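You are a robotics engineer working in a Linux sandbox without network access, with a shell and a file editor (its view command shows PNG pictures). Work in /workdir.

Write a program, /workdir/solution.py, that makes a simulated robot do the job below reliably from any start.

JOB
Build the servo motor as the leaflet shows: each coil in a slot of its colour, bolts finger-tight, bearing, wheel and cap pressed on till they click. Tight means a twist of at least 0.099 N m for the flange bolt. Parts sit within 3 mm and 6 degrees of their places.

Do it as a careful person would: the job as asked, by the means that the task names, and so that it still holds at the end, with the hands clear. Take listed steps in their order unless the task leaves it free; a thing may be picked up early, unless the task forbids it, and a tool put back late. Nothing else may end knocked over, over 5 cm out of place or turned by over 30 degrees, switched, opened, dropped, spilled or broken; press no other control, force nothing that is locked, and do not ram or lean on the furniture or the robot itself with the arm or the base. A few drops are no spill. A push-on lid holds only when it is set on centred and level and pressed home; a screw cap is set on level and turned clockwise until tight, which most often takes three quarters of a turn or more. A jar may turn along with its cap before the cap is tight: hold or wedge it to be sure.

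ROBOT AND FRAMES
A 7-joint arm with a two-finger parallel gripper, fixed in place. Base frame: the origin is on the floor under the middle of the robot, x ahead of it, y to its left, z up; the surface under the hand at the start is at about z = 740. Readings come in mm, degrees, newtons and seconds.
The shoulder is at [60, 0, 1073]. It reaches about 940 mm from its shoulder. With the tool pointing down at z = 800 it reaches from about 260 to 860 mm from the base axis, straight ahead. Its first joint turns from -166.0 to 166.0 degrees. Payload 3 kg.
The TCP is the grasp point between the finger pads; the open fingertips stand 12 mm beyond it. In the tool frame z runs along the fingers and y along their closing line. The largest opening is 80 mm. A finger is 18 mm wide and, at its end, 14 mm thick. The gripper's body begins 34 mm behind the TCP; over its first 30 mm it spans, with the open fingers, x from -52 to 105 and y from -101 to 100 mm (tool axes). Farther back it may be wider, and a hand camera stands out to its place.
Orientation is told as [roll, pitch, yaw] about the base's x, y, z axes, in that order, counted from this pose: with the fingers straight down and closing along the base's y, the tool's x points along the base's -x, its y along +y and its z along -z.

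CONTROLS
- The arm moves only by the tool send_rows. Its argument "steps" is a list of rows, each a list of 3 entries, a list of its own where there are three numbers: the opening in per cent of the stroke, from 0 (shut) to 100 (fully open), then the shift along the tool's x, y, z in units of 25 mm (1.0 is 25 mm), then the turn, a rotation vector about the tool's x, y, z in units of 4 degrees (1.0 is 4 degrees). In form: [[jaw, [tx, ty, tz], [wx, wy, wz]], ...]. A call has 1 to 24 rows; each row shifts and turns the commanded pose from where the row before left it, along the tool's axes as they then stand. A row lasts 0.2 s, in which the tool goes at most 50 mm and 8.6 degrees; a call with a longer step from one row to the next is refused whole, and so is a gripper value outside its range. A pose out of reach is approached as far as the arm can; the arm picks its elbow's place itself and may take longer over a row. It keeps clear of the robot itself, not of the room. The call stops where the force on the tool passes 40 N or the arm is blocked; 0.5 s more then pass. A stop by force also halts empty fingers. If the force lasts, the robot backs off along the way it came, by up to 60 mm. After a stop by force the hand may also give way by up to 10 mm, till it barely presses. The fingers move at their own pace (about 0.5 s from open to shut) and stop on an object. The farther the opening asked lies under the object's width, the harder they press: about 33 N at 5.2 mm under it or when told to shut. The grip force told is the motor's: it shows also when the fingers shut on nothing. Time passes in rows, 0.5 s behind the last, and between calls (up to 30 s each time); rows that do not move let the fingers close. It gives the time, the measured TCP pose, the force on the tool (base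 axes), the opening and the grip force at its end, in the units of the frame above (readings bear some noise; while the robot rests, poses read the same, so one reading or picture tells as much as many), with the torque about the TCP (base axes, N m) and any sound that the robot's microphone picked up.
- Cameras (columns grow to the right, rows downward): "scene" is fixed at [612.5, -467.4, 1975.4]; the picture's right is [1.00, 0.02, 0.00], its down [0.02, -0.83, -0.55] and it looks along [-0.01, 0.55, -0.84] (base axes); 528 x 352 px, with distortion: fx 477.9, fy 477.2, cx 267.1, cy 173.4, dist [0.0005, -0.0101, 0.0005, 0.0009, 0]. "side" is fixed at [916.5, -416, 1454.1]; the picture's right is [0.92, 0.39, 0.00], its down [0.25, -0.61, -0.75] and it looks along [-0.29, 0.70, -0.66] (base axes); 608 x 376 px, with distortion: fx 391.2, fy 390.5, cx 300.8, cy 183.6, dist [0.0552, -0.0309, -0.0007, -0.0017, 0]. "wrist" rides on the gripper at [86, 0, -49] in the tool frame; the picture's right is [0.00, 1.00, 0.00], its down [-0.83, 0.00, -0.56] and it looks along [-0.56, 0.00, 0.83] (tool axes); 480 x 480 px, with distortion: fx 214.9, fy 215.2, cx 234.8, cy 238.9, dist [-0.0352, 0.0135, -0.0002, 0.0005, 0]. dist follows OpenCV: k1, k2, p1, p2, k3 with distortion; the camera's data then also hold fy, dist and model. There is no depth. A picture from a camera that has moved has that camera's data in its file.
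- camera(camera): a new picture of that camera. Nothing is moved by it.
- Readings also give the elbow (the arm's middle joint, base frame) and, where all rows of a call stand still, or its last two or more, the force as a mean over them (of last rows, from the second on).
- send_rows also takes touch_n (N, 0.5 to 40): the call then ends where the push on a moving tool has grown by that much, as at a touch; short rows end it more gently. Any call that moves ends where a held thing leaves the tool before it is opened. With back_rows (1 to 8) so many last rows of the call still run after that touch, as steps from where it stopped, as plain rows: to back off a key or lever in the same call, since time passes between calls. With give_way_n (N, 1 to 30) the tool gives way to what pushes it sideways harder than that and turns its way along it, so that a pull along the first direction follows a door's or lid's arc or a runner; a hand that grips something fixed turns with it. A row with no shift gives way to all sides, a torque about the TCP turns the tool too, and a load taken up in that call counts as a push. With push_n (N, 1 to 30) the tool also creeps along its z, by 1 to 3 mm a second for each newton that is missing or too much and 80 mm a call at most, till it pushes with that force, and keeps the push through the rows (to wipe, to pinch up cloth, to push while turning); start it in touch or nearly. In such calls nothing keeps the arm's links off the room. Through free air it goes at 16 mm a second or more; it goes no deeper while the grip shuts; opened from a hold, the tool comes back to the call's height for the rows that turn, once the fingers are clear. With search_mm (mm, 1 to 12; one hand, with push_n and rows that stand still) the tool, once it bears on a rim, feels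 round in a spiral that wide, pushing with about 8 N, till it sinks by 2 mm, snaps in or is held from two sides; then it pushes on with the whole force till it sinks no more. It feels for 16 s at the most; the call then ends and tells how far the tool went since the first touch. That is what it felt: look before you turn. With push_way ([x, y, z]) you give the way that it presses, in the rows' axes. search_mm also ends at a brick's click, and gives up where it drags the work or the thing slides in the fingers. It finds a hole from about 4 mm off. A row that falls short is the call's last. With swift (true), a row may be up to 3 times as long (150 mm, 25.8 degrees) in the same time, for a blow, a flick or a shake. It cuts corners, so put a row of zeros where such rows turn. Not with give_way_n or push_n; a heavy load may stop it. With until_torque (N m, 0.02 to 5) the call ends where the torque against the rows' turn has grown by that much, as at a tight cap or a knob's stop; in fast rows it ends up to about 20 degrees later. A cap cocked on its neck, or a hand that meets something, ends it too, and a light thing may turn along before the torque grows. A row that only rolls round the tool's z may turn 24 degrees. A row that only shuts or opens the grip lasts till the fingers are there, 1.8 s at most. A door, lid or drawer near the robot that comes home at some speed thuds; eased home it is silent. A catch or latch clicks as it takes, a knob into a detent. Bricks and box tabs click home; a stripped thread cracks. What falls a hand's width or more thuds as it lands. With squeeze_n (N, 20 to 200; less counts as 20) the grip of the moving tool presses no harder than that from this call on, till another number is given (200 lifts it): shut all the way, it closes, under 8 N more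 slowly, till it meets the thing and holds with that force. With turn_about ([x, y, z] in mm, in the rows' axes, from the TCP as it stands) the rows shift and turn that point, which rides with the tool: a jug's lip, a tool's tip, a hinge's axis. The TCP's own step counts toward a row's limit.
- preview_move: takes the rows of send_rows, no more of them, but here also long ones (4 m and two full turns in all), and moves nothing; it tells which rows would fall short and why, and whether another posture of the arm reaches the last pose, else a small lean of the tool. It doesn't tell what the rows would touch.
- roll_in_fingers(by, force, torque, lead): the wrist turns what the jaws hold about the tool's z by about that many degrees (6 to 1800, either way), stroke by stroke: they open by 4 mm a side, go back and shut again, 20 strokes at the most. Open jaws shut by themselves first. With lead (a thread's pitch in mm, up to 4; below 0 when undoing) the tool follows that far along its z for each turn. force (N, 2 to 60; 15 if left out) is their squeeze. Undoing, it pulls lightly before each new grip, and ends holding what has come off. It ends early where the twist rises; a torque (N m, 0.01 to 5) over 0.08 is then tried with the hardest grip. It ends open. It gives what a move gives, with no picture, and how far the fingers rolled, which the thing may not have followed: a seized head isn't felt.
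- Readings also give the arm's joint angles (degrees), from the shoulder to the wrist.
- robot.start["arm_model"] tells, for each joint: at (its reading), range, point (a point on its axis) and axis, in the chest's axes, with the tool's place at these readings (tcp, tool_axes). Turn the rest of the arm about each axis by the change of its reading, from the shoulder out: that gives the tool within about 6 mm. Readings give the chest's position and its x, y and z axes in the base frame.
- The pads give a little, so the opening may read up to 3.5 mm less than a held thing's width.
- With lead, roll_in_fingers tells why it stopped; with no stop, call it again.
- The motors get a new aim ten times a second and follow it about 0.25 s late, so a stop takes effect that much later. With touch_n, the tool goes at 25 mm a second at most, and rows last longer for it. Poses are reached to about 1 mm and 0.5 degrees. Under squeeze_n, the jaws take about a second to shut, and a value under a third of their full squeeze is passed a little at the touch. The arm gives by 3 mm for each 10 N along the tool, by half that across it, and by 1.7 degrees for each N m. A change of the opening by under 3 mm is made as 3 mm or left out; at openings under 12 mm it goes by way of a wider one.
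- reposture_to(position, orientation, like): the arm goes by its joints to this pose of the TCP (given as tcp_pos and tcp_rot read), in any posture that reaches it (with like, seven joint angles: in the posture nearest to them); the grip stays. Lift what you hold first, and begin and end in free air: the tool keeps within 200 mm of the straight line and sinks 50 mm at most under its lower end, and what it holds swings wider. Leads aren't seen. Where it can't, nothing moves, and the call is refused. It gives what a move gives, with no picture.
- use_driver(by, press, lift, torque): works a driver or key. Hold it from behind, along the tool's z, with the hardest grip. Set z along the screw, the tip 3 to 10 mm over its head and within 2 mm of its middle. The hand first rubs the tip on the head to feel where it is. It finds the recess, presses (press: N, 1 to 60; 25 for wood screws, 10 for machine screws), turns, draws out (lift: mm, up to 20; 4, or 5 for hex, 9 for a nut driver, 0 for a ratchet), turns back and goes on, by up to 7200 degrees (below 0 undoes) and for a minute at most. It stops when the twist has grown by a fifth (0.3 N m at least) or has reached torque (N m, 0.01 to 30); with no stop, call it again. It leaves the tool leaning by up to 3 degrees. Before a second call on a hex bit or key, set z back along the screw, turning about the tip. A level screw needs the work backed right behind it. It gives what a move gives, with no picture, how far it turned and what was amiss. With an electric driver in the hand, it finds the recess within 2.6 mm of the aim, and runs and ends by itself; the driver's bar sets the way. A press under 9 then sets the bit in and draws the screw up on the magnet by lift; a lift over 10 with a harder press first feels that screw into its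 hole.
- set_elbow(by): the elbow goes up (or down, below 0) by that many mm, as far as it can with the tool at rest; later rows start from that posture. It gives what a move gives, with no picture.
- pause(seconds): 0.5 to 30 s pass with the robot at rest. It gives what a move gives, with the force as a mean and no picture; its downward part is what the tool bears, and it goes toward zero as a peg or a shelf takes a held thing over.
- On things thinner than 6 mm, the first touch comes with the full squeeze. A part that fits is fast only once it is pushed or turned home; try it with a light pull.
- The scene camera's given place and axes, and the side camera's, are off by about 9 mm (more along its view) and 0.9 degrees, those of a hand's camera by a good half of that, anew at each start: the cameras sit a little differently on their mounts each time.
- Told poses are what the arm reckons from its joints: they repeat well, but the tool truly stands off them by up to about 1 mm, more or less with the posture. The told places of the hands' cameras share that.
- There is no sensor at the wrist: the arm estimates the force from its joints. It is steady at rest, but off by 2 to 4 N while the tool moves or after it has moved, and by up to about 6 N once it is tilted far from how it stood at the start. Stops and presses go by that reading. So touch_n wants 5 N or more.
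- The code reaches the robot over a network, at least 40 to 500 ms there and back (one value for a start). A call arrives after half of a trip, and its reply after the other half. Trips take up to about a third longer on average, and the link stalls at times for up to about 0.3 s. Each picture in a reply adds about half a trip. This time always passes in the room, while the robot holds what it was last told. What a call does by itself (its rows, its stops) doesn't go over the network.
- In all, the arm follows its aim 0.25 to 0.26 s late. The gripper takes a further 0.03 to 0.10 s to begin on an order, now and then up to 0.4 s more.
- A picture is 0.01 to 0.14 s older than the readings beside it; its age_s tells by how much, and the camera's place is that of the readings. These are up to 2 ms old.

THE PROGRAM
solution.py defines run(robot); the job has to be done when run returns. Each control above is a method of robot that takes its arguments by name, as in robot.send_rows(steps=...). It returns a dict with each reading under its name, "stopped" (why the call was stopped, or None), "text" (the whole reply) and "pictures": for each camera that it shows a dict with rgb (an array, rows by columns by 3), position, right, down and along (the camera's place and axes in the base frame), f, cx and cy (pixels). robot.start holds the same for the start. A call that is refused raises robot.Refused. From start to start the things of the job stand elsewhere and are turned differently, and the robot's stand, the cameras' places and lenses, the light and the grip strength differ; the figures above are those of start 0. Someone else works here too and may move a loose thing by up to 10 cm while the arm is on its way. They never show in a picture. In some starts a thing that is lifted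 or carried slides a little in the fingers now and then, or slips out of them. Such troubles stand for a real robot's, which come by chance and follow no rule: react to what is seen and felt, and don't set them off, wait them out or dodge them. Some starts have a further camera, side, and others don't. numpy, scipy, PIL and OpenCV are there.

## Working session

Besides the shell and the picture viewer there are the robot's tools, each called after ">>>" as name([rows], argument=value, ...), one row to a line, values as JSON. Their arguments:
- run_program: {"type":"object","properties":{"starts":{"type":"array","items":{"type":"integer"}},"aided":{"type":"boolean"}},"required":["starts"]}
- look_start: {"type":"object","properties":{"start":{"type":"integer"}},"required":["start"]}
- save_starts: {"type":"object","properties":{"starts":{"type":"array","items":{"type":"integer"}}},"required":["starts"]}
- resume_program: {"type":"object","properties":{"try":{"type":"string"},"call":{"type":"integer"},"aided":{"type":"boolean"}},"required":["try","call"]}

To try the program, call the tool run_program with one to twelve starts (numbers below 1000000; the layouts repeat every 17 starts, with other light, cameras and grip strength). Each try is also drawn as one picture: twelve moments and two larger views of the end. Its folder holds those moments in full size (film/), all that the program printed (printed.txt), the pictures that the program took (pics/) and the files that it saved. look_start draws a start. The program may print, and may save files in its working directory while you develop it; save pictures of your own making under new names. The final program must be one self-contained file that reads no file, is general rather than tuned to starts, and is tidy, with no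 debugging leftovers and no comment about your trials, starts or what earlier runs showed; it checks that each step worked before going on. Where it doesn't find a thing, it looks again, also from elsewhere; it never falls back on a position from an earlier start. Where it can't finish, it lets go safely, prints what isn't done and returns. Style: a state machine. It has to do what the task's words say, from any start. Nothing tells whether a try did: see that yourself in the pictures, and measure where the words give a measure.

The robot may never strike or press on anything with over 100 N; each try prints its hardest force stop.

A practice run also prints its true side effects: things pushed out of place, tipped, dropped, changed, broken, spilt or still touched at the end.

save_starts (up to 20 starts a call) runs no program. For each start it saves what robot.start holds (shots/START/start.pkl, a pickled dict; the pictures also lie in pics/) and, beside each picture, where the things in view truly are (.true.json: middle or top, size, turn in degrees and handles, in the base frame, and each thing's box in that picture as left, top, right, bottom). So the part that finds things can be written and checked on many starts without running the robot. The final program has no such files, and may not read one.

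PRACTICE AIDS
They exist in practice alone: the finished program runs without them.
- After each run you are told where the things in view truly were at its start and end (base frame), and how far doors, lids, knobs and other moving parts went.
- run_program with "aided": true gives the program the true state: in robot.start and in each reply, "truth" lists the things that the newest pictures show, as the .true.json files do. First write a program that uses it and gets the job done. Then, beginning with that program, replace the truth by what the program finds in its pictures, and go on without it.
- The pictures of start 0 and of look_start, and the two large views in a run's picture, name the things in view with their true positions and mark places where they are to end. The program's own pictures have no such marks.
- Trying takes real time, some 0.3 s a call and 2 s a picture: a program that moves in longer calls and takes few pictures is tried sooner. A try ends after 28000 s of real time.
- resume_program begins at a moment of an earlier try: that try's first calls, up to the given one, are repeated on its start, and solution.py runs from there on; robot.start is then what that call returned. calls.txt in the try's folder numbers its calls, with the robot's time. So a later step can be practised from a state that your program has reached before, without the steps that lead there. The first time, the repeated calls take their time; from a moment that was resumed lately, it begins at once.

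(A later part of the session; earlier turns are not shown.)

```bash
cd /workdir; grep -v "^   #\|^   pic" runs/012_start13/log.txt | cut -c1-190 | head -150
```

```text
SURVEY [0] real0 cpu1
STUDY [1] real240 cpu40
   rear housing[670. 121. 766.]t0s0.59 cap[577.  12. 757.]t0s0.56 busbar ring[762. 254. 747.]t0s0.77 rotor[779. 369. 810.]t0s0.57 red coil[147. 406. 771.]t0s0.63 red coil[370. 471. 771.]t0s0
CHOOSE [2] real1134 cpu231
INSPECT [3] red coil [146.7 405.6 770.5] yaw-39.7 tilt0.1 s0.63 real1134 cpu231
   confirm red coil [ 0.1  0.3 -0.1] tilt0 0.66
PREPARE [4] red coil [146.8 406.  770.4] yaw-39.3 tilt0.0 s0.66 real1162 cpu232
   plan home=True w21 grip0.0 pick1.0/0 open37 place2.3/0 [456.3 426.4 792. ]
APPROACH [5] red coil [146.8 406.  770.4] yaw-39.3 tilt0.0 s0.66 real1164 cpu232
   confirm red coil [-0.2 -0.2  0. ] tilt0 0.65
GRASP [6] red coil [146.7 405.8 770.5] yaw-39.5 tilt0.0 s0.65 real1170 cpu232
   inhand [-0.6  0.1  0.4] [-0.7  0.9  0.4] s0.69 [147.  405.4 830.3] tilt1.1
CARRY [7] red coil [147.  405.4 830.3] yaw-40.4 tilt1.1 s0.65 real1184 cpu233
   inhand [-0.2  0.1  0.2] [-0.1  0.2  0. ] s0.66 [494.4 374.7 909.7] tilt0.1
   goal [493.8 373.  792. ] sight [ 0.1 -0.3  0. ]
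INSERT [8] red coil [494.4 374.7 909.7] yaw-24.7 tilt0.1 s0.65 real1192 cpu233
RELEASE [9] red coil [494.  373.3 821.9] yaw-25.0 tilt0.2 s0.65 real1205 cpu233
CHECK [10] red coil [494.  373.3 821.9] yaw-25.0 tilt0.2 s0.65 real1211 cpu233
   checked (array([494. , 372.8, 823.3]), 0.3) tilt0.0 yaw-25.0 s0.42
CHOOSE [11] red coil [493.8 373.  822.5] yaw-25.0 tilt0.0 s0.42 real1213 cpu233
INSPECT [12] red coil [370.1 471.  770.5] yaw136.4 tilt0.1 s0.59 real1213 cpu233
   confirm red coil [ 0.3 -0.6 -0. ] tilt0 0.68
PREPARE [13] red coil [370.3 470.5 770.5] yaw136.1 tilt0.1 s0.68 real1218 cpu233
   plan home=True w21 grip0.0 pick7.4/12 open41 place2.3/0 [456.3 426.4 792. ]
APPROACH [14] red coil [370.3 470.5 770.5] yaw136.1 tilt0.1 s0.68 real1219 cpu234
   confirm red coil [-0.2  0.4 -0.2] tilt0 0.59
GRASP [15] red coil [370.1 470.9 770.3] yaw136.3 tilt0.1 s0.59 real1227 cpu234
   inhand [-1.7  1.   1.5] [-2.5 -0.5  2.6] s0.42 [374.3 467.6 828.3] tilt9.3
CARRY [16] red coil [374.3 467.6 828.3] yaw133.7 tilt9.3 s0.59 real1239 cpu234
   inhand [ 0.4  1.5 -0.2] [-3.7  1.9 -2. ] s0.63 [455.6 427.7 909.2] tilt4.2
   goal [456.3 426.4 792. ] sight [-0.1 -0.2  0. ]
INSERT [17] red coil [455.6 427.7 909.2] yaw96.9 tilt4.2 s0.59 real1246 cpu235
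RELEASE [18] red coil [457.1 426.5 821.8] yaw94.9 tilt0.2 s0.59 real1256 cpu235
CHECK [19] red coil [457.1 426.5 821.8] yaw94.9 tilt0.2 s0.59 real1260 cpu235
   checked (array([456.4, 425.3, 822.2]), 1.4) tilt0.0 yaw95.0 s0.44
CHOOSE [20] red coil [456.3 426.4 822.5] yaw95.0 tilt0.0 s0.44 real1262 cpu235
INSPECT [21] red coil [261.9 773.5 770.3] yaw129.8 tilt0.0 s0.48 real1262 cpu235
   confirm red coil [-1.1 -0.2  0.1] tilt0 0.56
PREPARE [22] red coil [260.8 773.3 770.4] yaw131.0 tilt0.0 s0.56 real1268 cpu235
   plan home=True w21 grip0.4 pick1.5/10 open37 place2.4/10 [428.7 367.2 792. ]
APPROACH [23] red coil [260.8 773.3 770.4] yaw131.0 tilt0.0 s0.56 real1268 cpu235
   confirm red coil [ 0.1 -0.   0.1] tilt0 0.56
GRASP [24] red coil [261.  773.3 770.5] yaw131.3 tilt0.1 s0.56 real1272 cpu236
   inhand [-0.9  0.1  0.4] [ 0.1  1.1 -0.8] s0.71 [261.4 774.  829.9] tilt1.2
CARRY [25] red coil [261.4 774.  829.9] yaw131.9 tilt1.2 s0.56 real1286 cpu236
   inhand [-0.6  0.1  0.9] [ 0.   1.1 -0.1] s0.58 [429.  368.9 908.8] tilt1.1
   goal [428.7 367.2 792. ] sight [-0.1 -0.2  0. ]
INSERT [26] red coil [429.  368.9 908.8] yaw-144.8 tilt1.1 s0.56 real1296 cpu236
RELEASE [27] red coil [428.4 369.2 821.5] yaw-145.5 tilt0.8 s0.56 real1316 cpu236
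CHECK [28] red coil [428.4 369.2 821.5] yaw-145.5 tilt0.8 s0.56 real1320 cpu236
   checked (array([430.3, 367.9, 822.5]), 3.6) tilt0.0 yaw-145.0 s0.42
CHOOSE [29] red coil [428.7 367.2 822.5] yaw-145.0 tilt0.0 s0.42 real1322 cpu236
INSPECT [30] yellow coil [288.9 377.3 770.6] yaw36.7 tilt0.0 s0.66 real1322 cpu236
   confirm yellow coil [ 0.  -0.  -0.1] tilt0 0.6
PREPARE [31] yellow coil [288.9 377.3 770.5] yaw36.7 tilt0.1 s0.60 real1325 cpu237
   plan home=True w21 grip0.0 pick0.9/0 open37 place2.4/0 [496.  398.7 792. ]
APPROACH [32] yellow coil [288.9 377.3 770.5] yaw36.7 tilt0.1 s0.60 real1326 cpu237
   confirm yellow coil [ 0.  -0.2 -0.1] tilt0 0.61
GRASP [33] yellow coil [289.  377.1 770.4] yaw36.2 tilt0.1 s0.61 real1329 cpu238
   inhand [ 0.2  0.  -0.7] [-0.   0.5  0.8] s0.55 [289.1 376.4 831. ] tilt0.5
CARRY [34] yellow coil [289.1 376.4 831. ] yaw35.6 tilt0.5 s0.61 real1338 cpu238
   inhand [0.  0.  0.2] [-0.   0.6  0.2] s0.63 [496.4 399.1 908.3] tilt0.6
   goal [496.  398.7 792. ] sight [ 0.4 -0.2  0. ]
INSERT [35] yellow coil [496.4 399.1 908.3] yaw14.8 tilt0.6 s0.61 real1343 cpu238
RELEASE [36] yellow coil [496.4 398.1 823. ] yaw15.0 tilt0.1 s0.61 real1353 cpu238
CHECK [37] yellow coil [496.4 398.1 823. ] yaw15.0 tilt0.1 s0.61 real1356 cpu238
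   checked (array([495.9, 398.5, 822.2]), 1.7) tilt0.0 yaw15.0 s0.58
CHOOSE [38] yellow coil [496.  398.7 822.5] yaw15.0 tilt0.0 s0.58 real1358 cpu238
INSPECT [39] yellow coil [244.5 433.4 774.7] yaw19.0 tilt0.3 s0.63 real1358 cpu238
   confirm yellow coil [-0.7  0.1 -2. ] tilt0 0.62
PREPARE [40] yellow coil [243.8 433.4 772.7] yaw19.9 tilt0.1 s0.62 real1361 cpu239
   plan home=True w21 grip0.0 pick0.7/0 open37 place2.4/0 [449.9 352.5 792. ]
APPROACH [41] yellow coil [243.8 433.4 772.7] yaw19.9 tilt0.1 s0.62 real1361 cpu239
   confirm yellow coil [0.2 0.2 0. ] tilt0 0.61
GRASP [42] yellow coil [244.  433.6 772.8] yaw19.4 tilt0.1 s0.61 real1364 cpu239
   inhand [-1.2 -0.1  0.2] [ 0.4  1.2 -0. ] s0.64 [242.7 434.3 832. ] tilt1.2
CARRY [43] yellow coil [242.7 434.3 832. ] yaw19.3 tilt1.2 s0.61 real1372 cpu240
   inhand [ 0.5 -0.2 -0.5] [0.2 0.8 0.9] s0.73 [449.6 352.9 909.1] tilt1.1
   goal [449.9 352.5 792. ] sight [-0.7 -0.1 -0. ]
INSERT [44] yellow coil [449.6 352.9 909.1] yaw-105.2 tilt1.1 s0.61 real1380 cpu240
RELEASE [45] yellow coil [450.9 352.1 821.3] yaw-105.4 tilt0.3 s0.61 real1393 cpu240
CHECK [46] yellow coil [450.8 352.  821.3] yaw-105.5 tilt0.2 s0.61 real1397 cpu240
   checked (array([449.5, 352.7, 821.7]), 1.6) tilt0.0 yaw-105.0 s0.75
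CHOOSE [47] yellow coil [449.9 352.5 822.5] yaw-105.0 tilt0.0 s0.75 real1398 cpu240
INSPECT [48] yellow coil [397.9 579.5 770.6] yaw10.6 tilt0.1 s0.58 real1398 cpu240
   confirm yellow coil [-0.2  0.4 -0.2] tilt0 0.7
PREPARE [49] yellow coil [397.7 579.9 770.4] yaw11.8 tilt0.1 s0.70 real1402 cpu241
   plan home=True w21 grip0.0 pick0.5/0 open37 place2.5/0 [432.9 415.5 792. ]
APPROACH [50] yellow coil [397.7 579.9 770.4] yaw11.8 tilt0.1 s0.70 real1403 cpu241
   confirm yellow coil [ 0.  -0.1 -0. ] tilt0 0.7
GRASP [51] yellow coil [397.7 579.8 770.4] yaw11.2 tilt0.1 s0.70 real1406 cpu241
   inhand [-0.5 -0.1  0.5] [ 0.1  0.9 -0.1] s0.59 [397.3 580.5 829.4] tilt0.8
CARRY [52] yellow coil [397.3 580.5 829.4] yaw11.4 tilt0.8 s0.70 real1416 cpu241
   inhand [-0.2 -0.1  0.7] [0.6 1.  0.5] s0.73 [432.3 416.6 908.3] tilt0.9
   goal [432.9 415.5 792. ] sight [-0.2  0.3  0. ]
INSERT [53] yellow coil [432.3 416.6 908.3] yaw134.5 tilt0.9 s0.70 real1427 cpu242
RELEASE [54] yellow coil [432.7 415.2 821.7] yaw134.9 tilt0.2 s0.70 real1439 cpu242
CHECK [55] yellow coil [432.7 415.1 821.8] yaw134.9 tilt0.1 s0.70 real1443 cpu242
   checked (array([432.8, 415.2, 822.1]), 1.8) tilt0.0 yaw135.0 s0.72
CHOOSE [56] yellow coil [432.9 415.5 822.5] yaw135.0 tilt0.0 s0.72 real1445 cpu242
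INSPECT [57] blue coil [199.7 351.6 770.5] yaw74.0 tilt0.0 s0.49 real1445 cpu242
   confirm blue coil [-0.4 -0.5 -0. ] tilt0 0.66
PREPARE [58] blue coil [199.2 351.1 770.5] yaw72.8 tilt0.0 s0.66 real1449 cpu242
   plan home=True w21 grip0.0 pick1.6/0 open37 place2.4/0 [481.2 419.8 792. ]
APPROACH [59] blue coil [199.2 351.1 770.5] yaw72.8 tilt0.0 s0.66 real1449 cpu243
   confirm blue coil [0.2 0.3 0.1] tilt0 0.63
GRASP [60] blue coil [199.4 351.4 770.6] yaw72.9 tilt0.1 s0.63 real1453 cpu243
   inhand [-0.7 -0.1  0.9] [0.3 1.1 0.7] s0.55 [198.  351.5 829.7] tilt1.1
CARRY [61] blue coil [198.  351.5 829.7] yaw72.2 tilt1.1 s0.63 real1463 cpu243
   inhand [-0.2 -0.1  0.7] [0.3 0.7 0.1] s0.49 [480.8 420.8 910. ] tilt1.2
   goal [481.2 419.8 792. ] sight [ 0.4 -0.2  0. ]
INSERT [62] blue coil [480.8 420.8 910. ] yaw55.0 tilt1.2 s0.63 real1469 cpu244
RELEASE [63] blue coil [480.7 420.1 823.7] yaw54.4 tilt0.2 s0.63 real1482 cpu244
CHECK [64] blue coil [480.7 420.1 823.5] yaw54.4 tilt0.2 s0.63 real1486 cpu244
   checked (array([481.3, 419.6, 821.7]), 2.0) tilt0.0 yaw55.0 s0.56
CHOOSE [65] blue coil [481.2 419.8 822.5] yaw55.0 tilt0.0 s0.56 real1487 cpu244
INSPECT [66] blue coil [225.1 524.7 774.5] yaw108.4 tilt0.3 s0.49 real1487 cpu244
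   confirm blue coil [-2.3 -0.2 -1.8] tilt0 0.65
PREPARE [67] blue coil [222.7 524.4 772.8] yaw109.1 tilt0.1 s0.65 real1491 cpu244
   plan home=True w21 grip0.0 pick0.5/0 open37 place2.4/0 [475.6 354.7 792. ]
APPROACH [68] blue coil [222.7 524.4 772.8] yaw109.1 tilt0.1 s0.65 real1492 cpu245
   confirm blue coil [0.9 0.  0.1] tilt0 0.61
GRASP [69] blue coil [223.6 524.5 772.9] yaw108.5 tilt0.0 s0.61 real1495 cpu245
   inhand [-0.3 -0.1  0.1] [0.5 1.5 0.8] s0.68 [223.1 523.7 832.6] tilt1.5
CARRY [70] blue coil [223.1 523.7 832.6] yaw108.0 tilt1.5 s0.61 real1505 cpu245
   inhand [0.1 0.  0.1] [-0.1 -0.1 -0.2] s0.66 [474.8 353.7 909.4] tilt0.4
   goal [475.6 354.7 792. ] sight [-0.  -0.3  0. ]
INSERT [71] blue coil [474.8 353.7 909.4] yaw-65.0 tilt0.4 s0.61 real1519 cpu246
RELEASE [72] blue coil [476.7 355.3 822. ] yaw-65.2 tilt0.2 s0.61 real1531 cpu246
CHECK [73] blue coil [476.7 355.2 821.9] yaw-65.2 tilt0.3 s0.61 real1538 cpu246
   checked (array([475.8, 354.8, 822.2]), 0.3) tilt0.0 yaw-65.0 s0.55
CHOOSE [74] blue coil [475.6 354.7 822.5] yaw-65.0 tilt0.0 s0.55 real1539 cpu246
INSPECT [75] blue coil [514.3 512.1 770.4] yaw-83.7 tilt0.1 s0.51 real1539 cpu246
   confirm blue coil [-0.7 -0.   0. ] tilt0 0.52
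PREPARE [76] blue coil [513.6 512.1 770.5] yaw-83.7 tilt0.1 s0.52 real1543 cpu246
   plan home=True w21 grip0.4 pick5.1/12 open39 place3.8/10 [422.  392.1 792. ]
APPROACH [77] blue coil [513.6 512.1 770.5] yaw-83.7 tilt0.1 s0.52 real1544 cpu247
   confirm blue coil [ 0.2 -0.3  0. ] tilt0 0.48
GRASP [78] blue coil [513.8 511.8 770.5] yaw-84.8 tilt0.1 s0.48 real1552 cpu247
   inhand [-0.2 -0.3  0.5] [ 1.3  1.4 -0.9] s0.59 [513.4 508.9 829.1] tilt4.7
CARRY [79] blue coil [513.4 508.9 829.1] yaw-83.1 tilt4.7 s0.48 real1564 cpu247
   inhand [-0.3  0.   0.3] [ 0.2  0.6 -0.5] s0.61 [422.4 392.2 907.9] tilt0.5
   goal [422.  392.1 792. ] sight [ 0.1 -0.1  0. ]
INSERT [80] blue coil [422.4 392.2 907.9] yaw175.9 tilt0.5 s0.48 real1575 cpu248
RELEASE [81] blue coil [422.2 393.3 822.2] yaw175.4 tilt0.2 s0.48 real1586 cpu248
CHECK [82] blue coil [422.2 393.3 822.2] yaw175.4 tilt0.2 s0.48 real1590 cpu248
   checked (array([421.8, 392. , 822.3]), 2.1) tilt0.0 yaw175.0 s0.61
CHOOSE [83] blue coil [422.  392.1 822.5] yaw175.0 tilt0.0 s0.61 real1592 cpu248
INSPECT [84] busbar ring [761.8 253.6 746.8] yaw49.2 tilt0.0 s0.77 real1592 cpu248
   confirm busbar ring [-0.  -0.2 -0.1] tilt0 0.83
```

```bash
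cd /workdir; awk '/INSPECT \[84\]/{f=1} f' runs/012_start13/log.txt | grep -v "^   #\|^   pic\|^CHOOSE\|^PREPARE\|^APPROACH\|^GRASP\|^CARRY\|^CHECK" | sed 's/ real[0-9]* cpu[0-9]*//' | cut -c1-160
```

```text
INSPECT [84] busbar ring [761.8 253.6 746.8] yaw49.2 tilt0.0 s0.77
   confirm busbar ring [-0.  -0.2 -0.1] tilt0 0.83
   plan home=True w13.5 grip1.8 pick1.2/20 open30 place4.5/20 [459.6 388.9 848. ]
   confirm busbar ring [-0.1 -0.2  0. ] tilt0 0.81
   inhand [-4.   0.1  1.6] [-0.2  1.8  0.1] s0.67 [765.3 254.5 806.6] tilt1.7
   inhand [ 0.1 -0.1  0. ] [ 0.1 -0.1 -0. ] s0.58 [459.6 388.8 886.3] tilt0.3
   goal [459.6 388.9 848. ] sight [ 0.   0.1 -0. ]
INSERT [89] busbar ring [459.6 388.8 886.3] yaw14.9 tilt0.3 s0.81
RELEASE [90] busbar ring [459.9 388.5 855.5] yaw15.0 tilt0.3 s0.81
   checked (array([459.1, 388.5, 854.5]), 0.4) tilt0.0 yaw14.8 s0.85
INSPECT [93] rotor [779.2 369.1 810.5] yaw77.7 tilt0.1 s0.57
   confirm rotor [ 0.7 -0.3 -0. ] tilt0 0.57
   plan home=True w12 grip0.4 pick1.4/10 open28 place1.6/10 [459.6 388.9 756. ]
   confirm rotor [-0.3  0.1  0.1] tilt0 0.57
   inhand [-0.3  0.1  0.6] [-0. -1.  0.] s0.61 [779.4 369.7 869.1] tilt0.9
   inhand [-0.2  0.1  0.3] [-0.1 -0.2  0. ] s0.67 [460.2 388.3 957.2] tilt0.3
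   goal [459.6 388.9 756. ] sight [-0.2 -0.3  0. ]
INSERT [98] rotor [460.2 388.3 957.2] yaw44.9 tilt0.3 s0.57
RELEASE [99] rotor [459.2 388.1 825.9] yaw45.2 tilt0.2 s0.57
   checked (array([459.3, 388.7, 826.5]), 0.8) tilt0.8 yaw46.6 s0.68
INSPECT [102] bearing [399.4 156.8 744.8] yaw49.8 tilt0.0 s0.63
   confirm bearing [ 1.2 -1.3 -3.3] tilt3 0.85
INSPECT [105] bearing [400.5 155.5 741.5] yaw46.7 tilt2.8 s0.85
   confirm bearing [0. 0. 0.] tilt3 0.0
SEARCH [106]
   confirm rear housing [-0.2 -0.2  0.1] tilt0 0.54
   confirm bolt [-1.3 -1.4 -0.4] tilt85 0.4
   rear housing[670. 121. 766.]t0s0.54 cap[579.  11. 756.]t3s0.60 wheel[541. 262. 745.]t0s0.75 bolt[453. 230. 746.]t85s0.41 bolt[641. 394. 745.]t85s0.51 bolt[24
INSPECT [108] bearing [450.8 124.8 744.7] yaw-4.8 tilt0.0 s0.61
   confirm bearing [1.4 0.7 0.3] tilt0 0.59
   plan home=True w32 grip0.0 pick1.0/0 open48 place1.3/0 [459.6 388.9 866. ]
   confirm bearing [-1.1 -0.4 -0.3] tilt0 0.58
   inhand [-1.7  0.1  1.1] [ 1.1  0.  -0. ] s0.57 [451.8 123.9 803.8] tilt0.9
   inhand [-0.6  0.   0.5] [-0.5 -0.5 -0. ] s0.78 [459.7 388.9 926.4] tilt0.7
   goal [459.6 388.9 866. ] sight [ 0.2  0.  -0. ]
INSERT [113] bearing [459.7 388.9 926.4] yaw-29.9 tilt0.7 s0.58
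   keys ['stopped', 'text', 'time', 'tcp_pos', 'tcp_rot', 'contact_force', 'mean force', 'moment', 'grip_width', 'grasp_force', 'joint angles', 'elbow', "joints
RELEASE [114] bearing [461.9 388.7 867.1] yaw-29.9 tilt0.4 s0.58
   checked (array([459.8, 388.9, 870.4]), 1.5) tilt0.0 yaw-29.9 s0.74
INSPECT [117] rear housing [669.6 120.8 765.9] yaw88.8 tilt0.1 s0.54
   confirm rear housing [ 0.  -0.3  0.1] tilt0 0.56
   plan home=True w44 grip0.0 pick0.5/0 open60 place0.9/0 [459.6 388.9 831.5]
   confirm rear housing [-0.1  0.1  0.1] tilt0 0.54
   inhand [ 0.1  0.2 -0.3] [-0.3  0.   0.2] s0.56 [668.5 120.6 826.2] tilt0.2
   inhand [0.  0.1 0. ] [ 0.1  0.  -0. ] s0.56 [459.3 389.7 947.2] tilt0.2
   goal [459.6 388.9 831.5] sight [0. 0. 0.]
INSERT [122] rear housing [459.3 389.7 947.2] yaw135.0 tilt0.2 s0.54
RELEASE [123] rear housing [459.7 388.9 858.6] yaw135.0 tilt0.1 s0.54
   checked (array([459.7, 389. , 858.4]), 0.8) tilt0.8 yaw134.9 s0.60
INSPECT [126] bolt [242.7 300.6 744.2] yaw178.1 tilt85.5 s0.40
   confirm bolt [1.  0.9 2. ] tilt85 0.38
   plan home=True w8 grip0.4 pick7.2/30 open24 place5.5/55 [459.3 323.5 852. ]
   confirm bolt [-0.   0.1 -0. ] tilt85 0.39
   inhand [-0.2  0.   0.3] [-0.1  1.6  0.1] s0.59 [243.9 301.4 805.8] tilt87.1
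   inhand [-0.2  0.   0.3] [-0.  -0.3  0. ] s0.62 [526.3 389.2 923.3] tilt0.6
   goal [525.1 389.1 852. ] sight [-0.   0.7 -0. ]
INSERT [131] bolt [526.3 389.2 923.3] yaw-75.1 tilt0.6 s0.39
RELEASE [132] bolt [525.3 389.5 878.5] yaw-75.1 tilt0.1 s0.39
   checked (array([526.1, 388.6, 859.2]), 0.7) tilt0.0 yaw-75.1 s0.65
INSPECT [135] bolt [452.7 230.4 746.2] yaw-160.9 tilt85.5 s0.41
   confirm bolt [ 0.3 -1.  -0. ] tilt85 0.37
   plan home=False w8 grip7.0 pick8.4/5 open29 place0.6/5 [695.7 -72.  744. ]
   confirm bolt [-0.3 -0.1  0. ] tilt85 0.36
   inhand [ 0.1 -0.1  0.2] [ 0.   0.7 -0. ] s0.38 [451.2 230.4 806.2] tilt86.1
   inhand [ 0.1 -0.1 -0.1] [-0.   0.2 -0.2] s0.44 [516.8 135.4 779.6] tilt85.6
   goal [487.7 136.  744. ] sight [0. 0. 0.]
INSERT [140] bolt [516.8 135.4 779.6] yaw179.8 tilt85.6 s0.36
RELEASE [141] bolt [516.  136.2 745.7] yaw179.5 tilt85.7 s0.36
INSPECT [143] bolt [516.  136.2 745.7] yaw179.5 tilt85.7 s0.36
   confirm bolt [-0.7 -0.   0.5] tilt85 0.33
   plan home=True w8 grip1.8 pick3.2/22 open24 place6.3/63 [459.3 323.5 852. ]
   confirm bolt [-0.1  0.7 -0.1] tilt85 0.34
   inhand [ 0.   0.1 -0.1] [ 0.2  0.6 -0.3] s0.59 [515.1 136.1 805.9] tilt86.0
   inhand [-0.1  0.1 -0. ] [-0.1  1.9  0.1] s0.39 [458.8 324.5 923.1] tilt2.3
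   goal [459.3 323.5 852. ] sight [-0.6  0.1 -0. ]
INSERT [148] bolt [458.8 324.5 923.1] yaw-45.1 tilt2.3 s0.34
RELEASE [149] bolt [459.9 323.  878.6] yaw-45.1 tilt0.1 s0.34
   checked (array([459.8, 322.9, 859. ]), 0.6) tilt0.0 yaw-45.1 s0.54
INSPECT [152] bolt [641.4 394.  745.2] yaw-134.2 tilt85.4 s0.51
   confirm bolt [-0.1 -0.7  1.1] tilt85 0.37
   plan home=False w8 grip7.0 pick1.5/10 open24 place0.7/10 [748.7 -86.2 744. ]
   confirm bolt [ 0.2  0.2 -0.2] tilt85 0.33
   inhand [ 0.3 -0.2  0.1] [-0.  -0.3 -0.2] s0.46 [641.2 394.1 806.2] tilt86.0
   inhand [ -5.2  -0.3 -17. ] [-0.1  2.6 -0.3] s0.64 [736.8  23.1 797.8] tilt82.7
   goal [711.7  24.  744. ] sight [0. 0. 0.]
INSERT [157] bolt [736.8  23.1 797.8] yaw179.2 tilt82.7 s0.33
RELEASE [158] bolt [738.3  24.3 763.5] yaw177.6 tilt83.1 s0.33
INSPECT [160] bolt [549.9 452.5 745.2] yaw-91.3 tilt85.4 s0.39
   confirm bolt [-3.2 -0.1  1.1] tilt85 0.39
   plan home=True w8 grip4.4 pick11.5/30 open24 place6.9/55 [459.5 454.9 855. ]
   confirm bolt [ 3.4 -0.7  3.4] tilt95 0.4
   plan home=False w8 grip7.0 pick18.5/20 open36 place0.7/10 [ 34.3 672.6 744. ]
   inhand [-3.2 -0.1 -4.9] [0.  8.5 0. ] s0.52 [546.4 450.8 815.3] tilt88.3
   inhand [-2.4 -0.   1.8] [-0.   1.6 -0. ] s0.43 [ 22.3 649.5 782.3] tilt76.1
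   goal [ 34.3 672.6 744. ] sight [0. 0. 0.]
INSERT [167] bolt [ 22.3 649.5 782.3] yaw61.6 tilt76.1 s0.40
RELEASE [168] bolt [ 23.1 652.2 749.8] yaw61.1 tilt76.1 s0.40
INSPECT [170] bolt [ 23.1 652.2 749.8] yaw61.1 tilt76.1 s0.40
   confirm bolt [-4.2 -6.5 -2.8] tilt72 0.26
   plan home=True w8 grip0.0 pick1.5/25 open24 place5.2/47 [393.7 389.4 855. ]
   confirm bolt [ 0.7  0.2 -1.1] tilt111 0.26
   plan home=False w8 grip7.0 pick0.5/1 open24 place1.2/25 [ -4.5 633.8 744. ]
   plan home=True w8 grip0.0 pick1.3/23 open24 place5.2/47 [393.7 389.4 855. ]
   inhand [ 4.9  0.3 -1.8] [-0.2 -6.8 -0.2] s0.72 [ 16.4 643.7 803.9] tilt78.3
   inhand [-0.2  0.  -0. ] [-0.2 -0.1 -0.3] s0.79 [392.8 387.5 924.4] tilt0.4
   goal [393.7 389.4 858. ] sight [ 0.1 -0.3 -0. ]
INSERT [179] bolt [392.8 387.5 924.4] yaw134.8 tilt0.4 s0.24
RELEASE [180] bolt [396.9 385.8 883.8] yaw135.1 tilt0.3 s0.24
   checked (array([394. , 389.1, 858.4]), 0.9) tilt0.0 yaw135.1 s0.66
INSPECT [183] bolt [737.4  24.7 763.4] yaw177.6 tilt83.1 s0.33
   confirm bolt [  2.4   0.1 -17.5] tilt86 0.41
   plan home=True w8 grip1.8 pick2.3/23 open24 place6.7/63 [459.5 454.9 852. ]
   confirm bolt [ 0.1 -0.3  0.2] tilt85 0.35
   inhand [ 0.4 -0.   0.2] [-0.1  0.9 -0.1] s0.66 [740.2  25.  806.2] tilt84.6
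   inhand [-0.7  0.1  0.5] [0.1 0.8 0.2] s0.86 [457.2 453.5 920.8] tilt1.1
   goal [459.5 454.9 852. ] sight [ 0.5 -0.   0. ]
INSERT [188] bolt [457.2 453.5 920.8] yaw120.3 tilt1.1 s0.35
RELEASE [189] bolt [460.1 454.4 877.7] yaw120.1 tilt0.1 s0.35
   checked (array([459.7, 454.7, 858.8]), 0.4) tilt0.0 yaw120.1 s0.70
TIGHTEN [192]
TIGHTEN [194]
TIGHTEN [196]
TIGHTEN [198]
INSPECT [200] wheel [541.3 262.3 744.5] yaw45.0 tilt0.0 s0.75
   confirm wheel [ 0.2  0.3 -0. ] tilt0 0.77
   plan home=True w28 grip0.4 pick1.7/10 open44 place4.3/10 [459.6 388.9 883. ]
   confirm wheel [ 0.2 -0.2 -0. ] tilt0 0.76
   inhand [ 0.8  0.2 -1. ] [ 0.2  0.1 -0. ] s0.82 [541.2 261.4 805.8] tilt0.3
   inhand [ 0.2 -0.  -0.2] [-0.2  0.1  0. ] s0.89 [459.5 389.6 926.9] tilt0.5
   goal [459.6 388.9 883. ] sight [-0.4  0.2 -0. ]
INSERT [205] wheel [459.5 389.6 926.9] yaw119.9 tilt0.5 s0.76
   inhand [-9.   0.1  3.7] [ 0.5 14.3 -0.1] s0.82 [454.5 396.7 924. ] tilt14.3
   inhand [-0.4  0.1  0.1] [-0.1 -1.   0. ] s0.89 [459.7 390.  927.1] tilt0.9
   goal [459.6 388.9 883. ] sight [-0.2  0.2  0. ]
INSERT [207] wheel [459.7 390.  927.1] yaw120.1 tilt0.9 s0.76
RELEASE [208] wheel [468.5 370.5 877.7] yaw119.1 tilt1.6 s0.76
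   checked (array([460. , 387.9, 885. ]), 0.7) tilt0.0 yaw119.1 s0.24
INSPECT [211] cap [578.5  11.1 756. ] yaw42.5 tilt2.8 s0.60
   confirm cap [-0.6  5.8 -2.5] tilt2 0.77
   plan home=True w54 grip0.0 pick0.6/2 open70 place0.7/0 [459.6 388.9 868.5]
   confirm cap [ 0.3 -4.8  3.2] tilt0 0.44
   plan home=True w54 grip0.0 pick0.6/0 open70 place0.7/0 [459.6 388.9 868.5]
   confirm cap [-0.1  0.1 -0. ] tilt0 0.44
   inhand [-3.7  0.3  1.5] [-0.5 -2.8  0. ] s0.92 [579.3   8.5 814.8] tilt2.8
   inhand [-0.1 -0.   0.1] [-0.3 -0.1 -0. ] s0.88 [459.8 389.4 939.2] tilt0.6
   goal [459.6 388.9 868.5] sight [-0.  -0.1  0. ]
INSERT [218] cap [459.8 389.4 939.2] yaw-30.0 tilt0.6 s0.44
RELEASE [219] cap [462.1 387.8 883.2] yaw-29.8 tilt0.6 s0.44
   checked (array([459.6, 389.2, 886.1]), 0.8) tilt0.0 yaw-29.9 s0.75
FINISH [222]
END t 1857.8 mem 657 cpu 354.143724258
```

```bash
cd /workdir; grep "roll\|keys" runs/012_start1[345]/log.txt | cut -c15-620
```

```text
13/log.txt:   keys ['stopped', 'text', 'time', 'tcp_pos', 'tcp_rot', 'contact_force', 'mean force', 'moment', 'grip_width', 'grasp_force', 'joint angles', 'elbow', "joints allow a turn about the tool's z of", 'chest position', 'chest axes', 'heard', 'truth', 'pictures'] snap
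13/log.txt:   #499 t1111 roll {'by': 1800, 'force': 20, 'torque': 0.2, 'lead': 1.25} [525.6 388.7 890.1] F [1.1 1.7 0.4] w 22.0 fingers rolled: 1070.0 | strokes: 7
13/log.txt:   #500 t1180 roll {'by': 1800, 'force': 20, 'torque': 0.2, 'lead': 1.25} [526.  388.6 887.2] F [1.4 0.2 0.7] w 21.0 fingers rolled: 1080.0 | strokes: 7
13/log.txt:   #501 t1218 roll {'by': 1800, 'force': 20, 'torque': 0.2, 'lead': 1.25} [525.8 388.7 886.9] F [1.1 0.2 0. ] w 20.6 fingers rolled: 91.0 | strokes: 5 | stopped: the twist at the wrist rose to the torque asked for
13/log.txt:   #507 t1296 roll {'by': 1800, 'force': 20, 'torque': 0.2, 'lead': 1.25} [459.8 322.6 889. ] F [0.6 0.1 0.3] w 22.4 fingers rolled: 1250.0 | strokes: 8
13/log.txt:   #508 t1375 roll {'by': 1800, 'force': 20, 'torque': 0.2, 'lead': 1.25} [459.7 322.7 886.4] F [-0.8  0.6  0.2] w 21.3 fingers rolled: 904.0 | strokes: 9 | stopped: the twist at the wrist rose to the torque asked for
13/log.txt:   #515 t1446 roll {'by': 1800, 'force': 20, 'torque': 0.2, 'lead': 1.25} [393.8 388.5 890.5] F [1.2 1.1 1.4] w 23.1 fingers rolled: 1060.0 | strokes: 7
13/log.txt:   #516 t1512 roll {'by': 1800, 'force': 20, 'torque': 0.2, 'lead': 1.25} [394.  388.5 887. ] F [ 0.8 -0.4 -0.4] w 22.0 fingers rolled: 1070.0 | strokes: 7
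13/log.txt:   #517 t1550 roll {'by': 1800, 'force': 20, 'torque': 0.2, 'lead': 1.25} [393.6 388.8 887.2] F [ 1.7 -0.1  0.8] w 20.6 fingers rolled: 92.0 | strokes: 5 | stopped: the twist at the wrist rose to the torque asked for
13/log.txt:   #525 t1622 roll {'by': 1800, 'force': 20, 'torque': 0.2, 'lead': 1.25} [459.9 454.4 890.3] F [ 0.7 -0.1 -0.2] w 23.1 fingers rolled: 1130.0 | strokes: 7
13/log.txt:   #526 t1701 roll {'by': 1800, 'force': 20, 'torque': 0.2, 'lead': 1.25} [459.7 454.2 886.9] F [ 0.3  0.3 -0.8] w 21.0 fingers rolled: 1088.0 | strokes: 8
13/log.txt:   #527 t1739 roll {'by': 1800, 'force': 20, 'torque': 0.2, 'lead': 1.25} [459.8 454.  886.4] F [1.3 0.2 0.5] w 20.3 fingers rolled: 127.0 | strokes: 5 | stopped: the twist at the wrist rose to the torque asked for
14/log.txt:   keys ['stopped', 'text', 'time', 'tcp_pos', 'tcp_rot', 'contact_force', 'mean force', 'moment', 'grip_width', 'grasp_force', 'joint angles', 'elbow', "joints allow a turn about the tool's z of", 'chest position', 'chest axes', 'heard', 'truth', 'pictures'] snap
14/log.txt:   #421 t915 roll {'by': 1800, 'force': 20, 'torque': 0.2, 'lead': 1.25} [526.1 389.5 889.4] F [-1.8  0.  -0.8] w 22.2 fingers rolled: 1070.0 | strokes: 7
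14/log.txt:   #422 t984 roll {'by': 1800, 'force': 20, 'torque': 0.2, 'lead': 1.25} [525.4 388.3 885.1] F [-1.4 -0.6 -0.8] w 20.5 fingers rolled: 1080.0 | strokes: 7
14/log.txt:   #423 t1008 roll {'by': 1800, 'force': 20, 'torque': 0.2, 'lead': 1.25} [525.6 388.7 884.8] F [-1.3  0.   0.6] w 21.4 fingers rolled: 63.0 | strokes: 3 | stopped: the twist at the wrist rose to the torque asked for
14/log.txt:   #429 t1084 roll {'by': 1800, 'force': 20, 'torque': 0.2, 'lead': 1.25} [393.6 389.2 889.2] F [-0.1  0.6  0.4] w 20.3 fingers rolled: 1160.0 | strokes: 7
14/log.txt:   #430 t1161 roll {'by': 1800, 'force': 20, 'torque': 0.2, 'lead': 1.25} [393.5 388.4 886.9] F [-0.6 -1.  -0.2] w 21.1 fingers rolled: 1061.0 | strokes: 8
14/log.txt:   #431 t1225 roll {'by': 1800, 'force': 20, 'torque': 0.2, 'lead': 1.25} [394.4 388.2 886.2] F [-0.3 -1.1  1.2] w 20.6 fingers rolled: 970.0 | strokes: 6
14/log.txt:   #432 t1262 roll {'by': 1800, 'force': 20, 'torque': 0.2, 'lead': 1.25} [393.9 388.4 886.6] F [-2.  -0.3  1.4] w 21.3 fingers rolled: 320.0 | strokes: 4 | stopped: the twist at the wrist rose to the torque asked for
14/log.txt:   #438 t1338 roll {'by': 1800, 'force': 20, 'torque': 0.2, 'lead': 1.25} [459.7 322.6 890.5] F [-1.7 -0.1  0.8] w 23.0 fingers rolled: 1110.0 | strokes: 7
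14/log.txt:   #439 t1406 roll {'by': 1800, 'force': 20, 'torque': 0.2, 'lead': 1.25} [459.4 323.  887.5] F [-1.5 -1.2  0.4] w 20.2 fingers rolled: 1080.0 | strokes: 7
14/log.txt:   #440 t1465 roll {'by': 1800, 'force': 20, 'torque': 0.2, 'lead': 1.25} [459.9 322.8 888.3] F [ 0.  -0.2  0.5] w 20.0 fingers rolled: 302.0 | strokes: 8 | stopped: the twist at the wrist rose to the torque asked for
14/log.txt:   #446 t1543 roll {'by': 1800, 'force': 20, 'torque': 0.2, 'lead': 1.25} [460.  454.3 889.1] F [-1.1 -0.5  1.1] w 23.4 fingers rolled: 1180.0 | strokes: 8
14/log.txt:   #447 t1612 roll {'by': 1800, 'force': 20, 'torque': 0.2, 'lead': 1.25} [460.  454.2 887.3] F [-0.6 -0.3  1. ] w 21.1 fingers rolled: 1080.0 | strokes: 7
14/log.txt:   #448 t1675 roll {'by': 1800, 'force': 20, 'torque': 0.2, 'lead': 1.25} [459.8 454.  888. ] F [-0.6 -0.1  1.1] w 22.1 fingers rolled: 810.0 | strokes: 7
14/log.txt:   #449 t1738 roll {'by': 1800, 'force': 20, 'torque': 0.2, 'lead': 1.25} [460.4 454.1 886.8] F [-2.   0.6 -0.1] w 21.9 fingers rolled: 900.0 | strokes: 6
15/log.txt:   keys ['stopped', 'text', 'time', 'tcp_pos', 'tcp_rot', 'contact_force', 'mean force', 'moment', 'grip_width', 'grasp_force', 'joint angles', 'elbow', "joints allow a turn about the tool's z of", 'chest position', 'chest axes', 'heard', 'truth', 'pictures'] snap
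15/log.txt:   #456 t1188 roll {'by': 1800, 'force': 20, 'torque': 0.2, 'lead': 1.25} [530.5 252.8 890.2] F [-1.1  0.5  1.4] w 23.6 fingers rolled: 1200.0 | strokes: 8
15/log.txt:   #457 t1259 roll {'by': 1800, 'force': 20, 'torque': 0.2, 'lead': 1.25} [530.7 252.1 887.5] F [-2.   0.4  0.1] w 22.8 fingers rolled: 1080.0 | strokes: 7
15/log.txt:   #458 t1320 roll {'by': 1800, 'force': 20, 'torque': 0.2, 'lead': 1.25} [530.4 252.5 886.6] F [-0.7  1.5  1.3] w 22.5 fingers rolled: 900.0 | strokes: 6
15/log.txt:   #459 t1389 roll {'by': 1800, 'force': 20, 'torque': 0.2, 'lead': 1.25} [530.5 252.3 886.5] F [-0.8 -0.5  1.3] w 21.4 fingers rolled: 1080.0 | strokes: 7
15/log.txt:   #465 t1468 roll {'by': 1800, 'force': 20, 'torque': 0.2, 'lead': 1.25} [596.5 318.4 889.8] F [-2.7 -0.2  1.4] w 21.4 fingers rolled: 1090.0 | strokes: 7
15/log.txt:   #466 t1536 roll {'by': 1800, 'force': 20, 'torque': 0.2, 'lead': 1.25} [597.  318.7 887.2] F [-2.9  1.2  0.1] w 21.1 fingers rolled: 1110.0 | strokes: 7
15/log.txt:   #467 t1589 roll {'by': 1800, 'force': 20, 'torque': 0.2, 'lead': 1.25} [596.4 318.3 887.4] F [-2.5  1.5  0. ] w 20.8 fingers rolled: 283.0 | strokes: 7 | stopped: the twist at the wrist rose to the torque asked for
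15/log.txt:   #474 t1665 roll {'by': 1800, 'force': 20, 'torque': 0.2, 'lead': 1.25} [530.4 384.8 889.7] F [-2.7  0.8  0.1] w 22.9 fingers rolled: 1170.0 | strokes: 7
15/log.txt:   #475 t1734 roll {'by': 1800, 'force': 20, 'torque': 0.2, 'lead': 1.25} [531.1 384.2 885.8] F [-2.7  1.3 -0.3] w 20.6 fingers rolled: 1080.0 | strokes: 7
15/log.txt:   #476 t1787 roll {'by': 1800, 'force': 20, 'torque': 0.2, 'lead': 1.25} [530.4 384.5 886.5] F [-3.6  0.4  0.4] w 21.8 fingers rolled: 247.0 | strokes: 6 | stopped: the twist at the wrist rose to the torque asked for
15/log.txt:   #482 t1868 roll {'by': 1800, 'force': 20, 'torque': 0.2, 'lead': 1.25} [464.3 319.  889. ] F [-4.3  0.6  0.4] w 21.4 fingers rolled: 1220.0 | strokes: 8
15/log.txt:   #483 t1936 roll {'by': 1800, 'force': 20, 'torque': 0.2, 'lead': 1.25} [464.4 318.  885.4] F [-2.2  0.3  0.2] w 21.3 fingers rolled: 1070.0 | strokes: 7
15/log.txt:   #484 t1998 roll {'by': 1800, 'force': 20, 'torque': 0.2, 'lead': 1.25} [464.8 317.9 886.7] F [-2.2  2.  -0.1] w 22.6 fingers rolled: 503.0 | strokes: 7
15/log.txt:   #485 t2057 roll {'by': 1800, 'force': 20, 'torque': 0.2, 'lead': 1.25} [464.7 318.6 886.7] F [-2.1  1.7 -0.5] w 20.8 fingers rolled: 470.0 | strokes: 8 | stopped: the twist at the wrist rose to the torque asked for
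```

```bash
cd /workdir; awk '/INSERT \[205\]/{f=1} /INSPECT \[211\]/{f=0} f' runs/012_start13/log.txt | cut -c1-330;  awk '/INSERT \[218\]/{f=1} f' runs/012_start13/log.txt | cut -c1-330
```

```text
INSERT [205] wheel [459.5 389.6 926.9] yaw119.9 tilt0.5 s0.76 real3073 cpu351
   #542 t1765 send3  [459.1 389.8 921.1] F [ 1.  -0.6  0. ] w 26.6 
   #543 t1766 send2  [457.7 390.8 914.6] F [ 0.4 -0.3 -0.8] w 26.6 
   #544 t1767 send7 {'touch_n': 7.0} [459.1 391.5 913. ] F [ 0.3 -0.7 -0.1] w 26.6 stopped in row 2: the force on the tool changed by as much as was asked; the commanded pose now lies on the row's line, as far along as the tool got
   #545 t1769 send8 {'push_n': 26} [459.1 390.7 907.2] F [-4.9 -4.1 24.6] w 26.6 
   #546 t1775 send8 {'push_n': 26, 'search_mm': 3} [458.7 390.3 907.1] F [ 0.2 -0.3  1.4] w 26.6 the tool went since the first touch: [-0.4, -0.4, 0.0] | stopped in row 8: it sank and bears again, or is held from two sides; the commanded pose is now the measured one
   #547 t1780 send8 {'push_n': 26, 'search_mm': 5} [458.6 390.4 907.1] F [ 0.4 -0.2 -0.5] w 26.6 the tool went since the first touch: [-0.5, -0.1, -0.1] | stopped in row 8: it sank and bears again, or is held from two sides; the commanded pose is now the measured one
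   #548 t1782 send4  [458.9 390.7 937. ] F [-0.9  0.4 -0.1] w 26.6 
CARRY [206] wheel [459.9 389.5 926.4] yaw120.5 tilt2.3 s0.76 real3114 cpu351
   #549 t1783 send2  [458.7 390.  936.6] F [ 0.2 -0.3 -0.3] w 26.6 
   pic 141 
   inhand [-9.   0.1  3.7] [ 0.5 14.3 -0.1] s0.82 [454.5 396.7 924. ] tilt14.3
   #551 t1785 send3  [465.7 380.6 937.4] F [-0.2 -1.5 -0.1] w 26.6 
   pic 142 
   inhand [-0.4  0.1  0.1] [-0.1 -1.   0. ] s0.89 [459.7 390.  927.1] tilt0.9
   goal [459.6 388.9 883. ] sight [-0.2  0.2  0. ]
INSERT [207] wheel [459.7 390.  927.1] yaw120.1 tilt0.9 s0.76 real3122 cpu351
   #553 t1787 send3  [465.  379.2 920.7] F [ 0.5 -0.7 -0.2] w 26.6 
   #554 t1788 send2  [465.8 379.6 914.7] F [ 1.  -1.  -0.6] w 26.6 
   #555 t1789 send7 {'touch_n': 7.0} [465.8 380.5 911.2] F [ 0.6 -1.4 -0.2] w 26.6 stopped in row 3: the force on the tool changed by as much as was asked; the commanded pose now lies on the row's line, as far along as the tool got
   #556 t1792 send8 {'push_n': 26} [467.7 378.9 901.8] F [-2.4 -6.1 24.5] w 26.6 
   #557 t1800 send8 {'push_n': 26, 'search_mm': 3} [471.7 366.9 893.3] F [ 0.1 -3.6  1.1] w 26.6 the tool went since the first touch: [3.9, -12.0, -8.7] | stopped in row 8: it sank and bears again, or is held from two sides; the commanded pose is now the measured one
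   #558 t1806 send8 {'push_n': 26, 'search_mm': 5} [474.  360.8 888. ] F [-0.2 -1.6  1.6] w 26.6 the tool went since the first touch: [2.1, -6.4, -5.2] | stopped in row 8: it sank and bears again, or is held from two sides; the commanded pose is now the measured one
RELEASE [208] wheel [468.5 370.5 877.7] yaw119.1 tilt1.6 s0.76 real3195 cpu351
   #559 t1807 send1  [474.5 361.2 888. ] F [ 0.3 -1.  -0.9] w 33.6 
   #560 t1809 send4  [478.7 351.5 910.2] F [ 0.7  0.2 -1.3] w 33.6 
   #561 t1810 send3  [487.7 333.6 956.1] F [-0.1  0.9 -0.1] w 55.6 
CHECK [209] wheel [468.5 370.5 877.7] yaw119.1 tilt1.6 s0.76 real3200 cpu351
   pic 143 
   checked (array([460. , 387.9, 885. ]), 0.7) tilt0.0 yaw119.1 s0.24
CHOOSE [210] wheel [459.6 388.9 887.5] yaw119.1 tilt0.0 s0.24 real3202 cpu352
INSERT [218] cap [459.8 389.4 939.2] yaw-30.0 tilt0.6 s0.44 real3237 cpu354
   #578 t1842 send3  [456.9 390.4 931.5] F [ 1.6 -0.5 -0.9] w 51.4 
   #579 t1843 send2  [456.1 390.1 926.2] F [ 1.4 -0.6 -0.9] w 51.4 
   #580 t1845 send8 {'touch_n': 7.0} [456.3 390.3 908.5] F [ 0.4 -0.7  1.2] w 51.4 stopped in row 3: the force on the tool changed by as much as was asked; the commanded pose now lies on the row's line, as far along as the tool got
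   #581 t1847 send8 {'push_n': 28} [458.9 389.4 891.9] F [-0.7 -8.3 21.6] w 51.4 heard: snap
   #582 t1848 send2  [458.9 389.4 891.9] F [ 6.3 -1.9  2.7] w 51.4 
   #583 t1849 send2  [458.9 389.4 891.8] F [ 4.3 -6.6  4.2] w 51.4 
   #584 t1850 send2  [458.9 389.4 891.8] F [ 4.6 -4.4  3.7] w 51.4 
   #585 t1852 send2  [458.9 389.4 891.8] F [ 5.5 -3.  -1. ] w 51.4 
RELEASE [219] cap [462.1 387.8 883.2] yaw-29.8 tilt0.6 s0.44 real3263 cpu354
   #586 t1853 send1  [458.9 389.4 891.8] F [ 0.8 -0.1  0.8] w 60.5 
   #587 t1855 send4  [457.3 390.5 918.7] F [0.1 0.4 0. ] w 60.5 
   #588 t1856 send3  [460.  389.8 969.1] F [ 0.4  0.3 -0.8] w 60.5 
CHECK [220] cap [462.1 387.8 883.1] yaw-29.9 tilt0.3 s0.44 real3268 cpu354
   pic 149 
   checked (array([459.6, 389.2, 886.1]), 0.8) tilt0.0 yaw-29.9 s0.75
CHOOSE [221] cap [459.6 388.9 885.5] yaw-29.9 tilt0.0 s0.75 real3269 cpu354
FINISH [222] real3269 cpu354
   #590 t1858 send3  [ 460.1  389.7 1028.5] F [ 0.3 -0.1 -0.2] w 60.5 
END t 1857.8 mem 657 cpu 354.143724258
```

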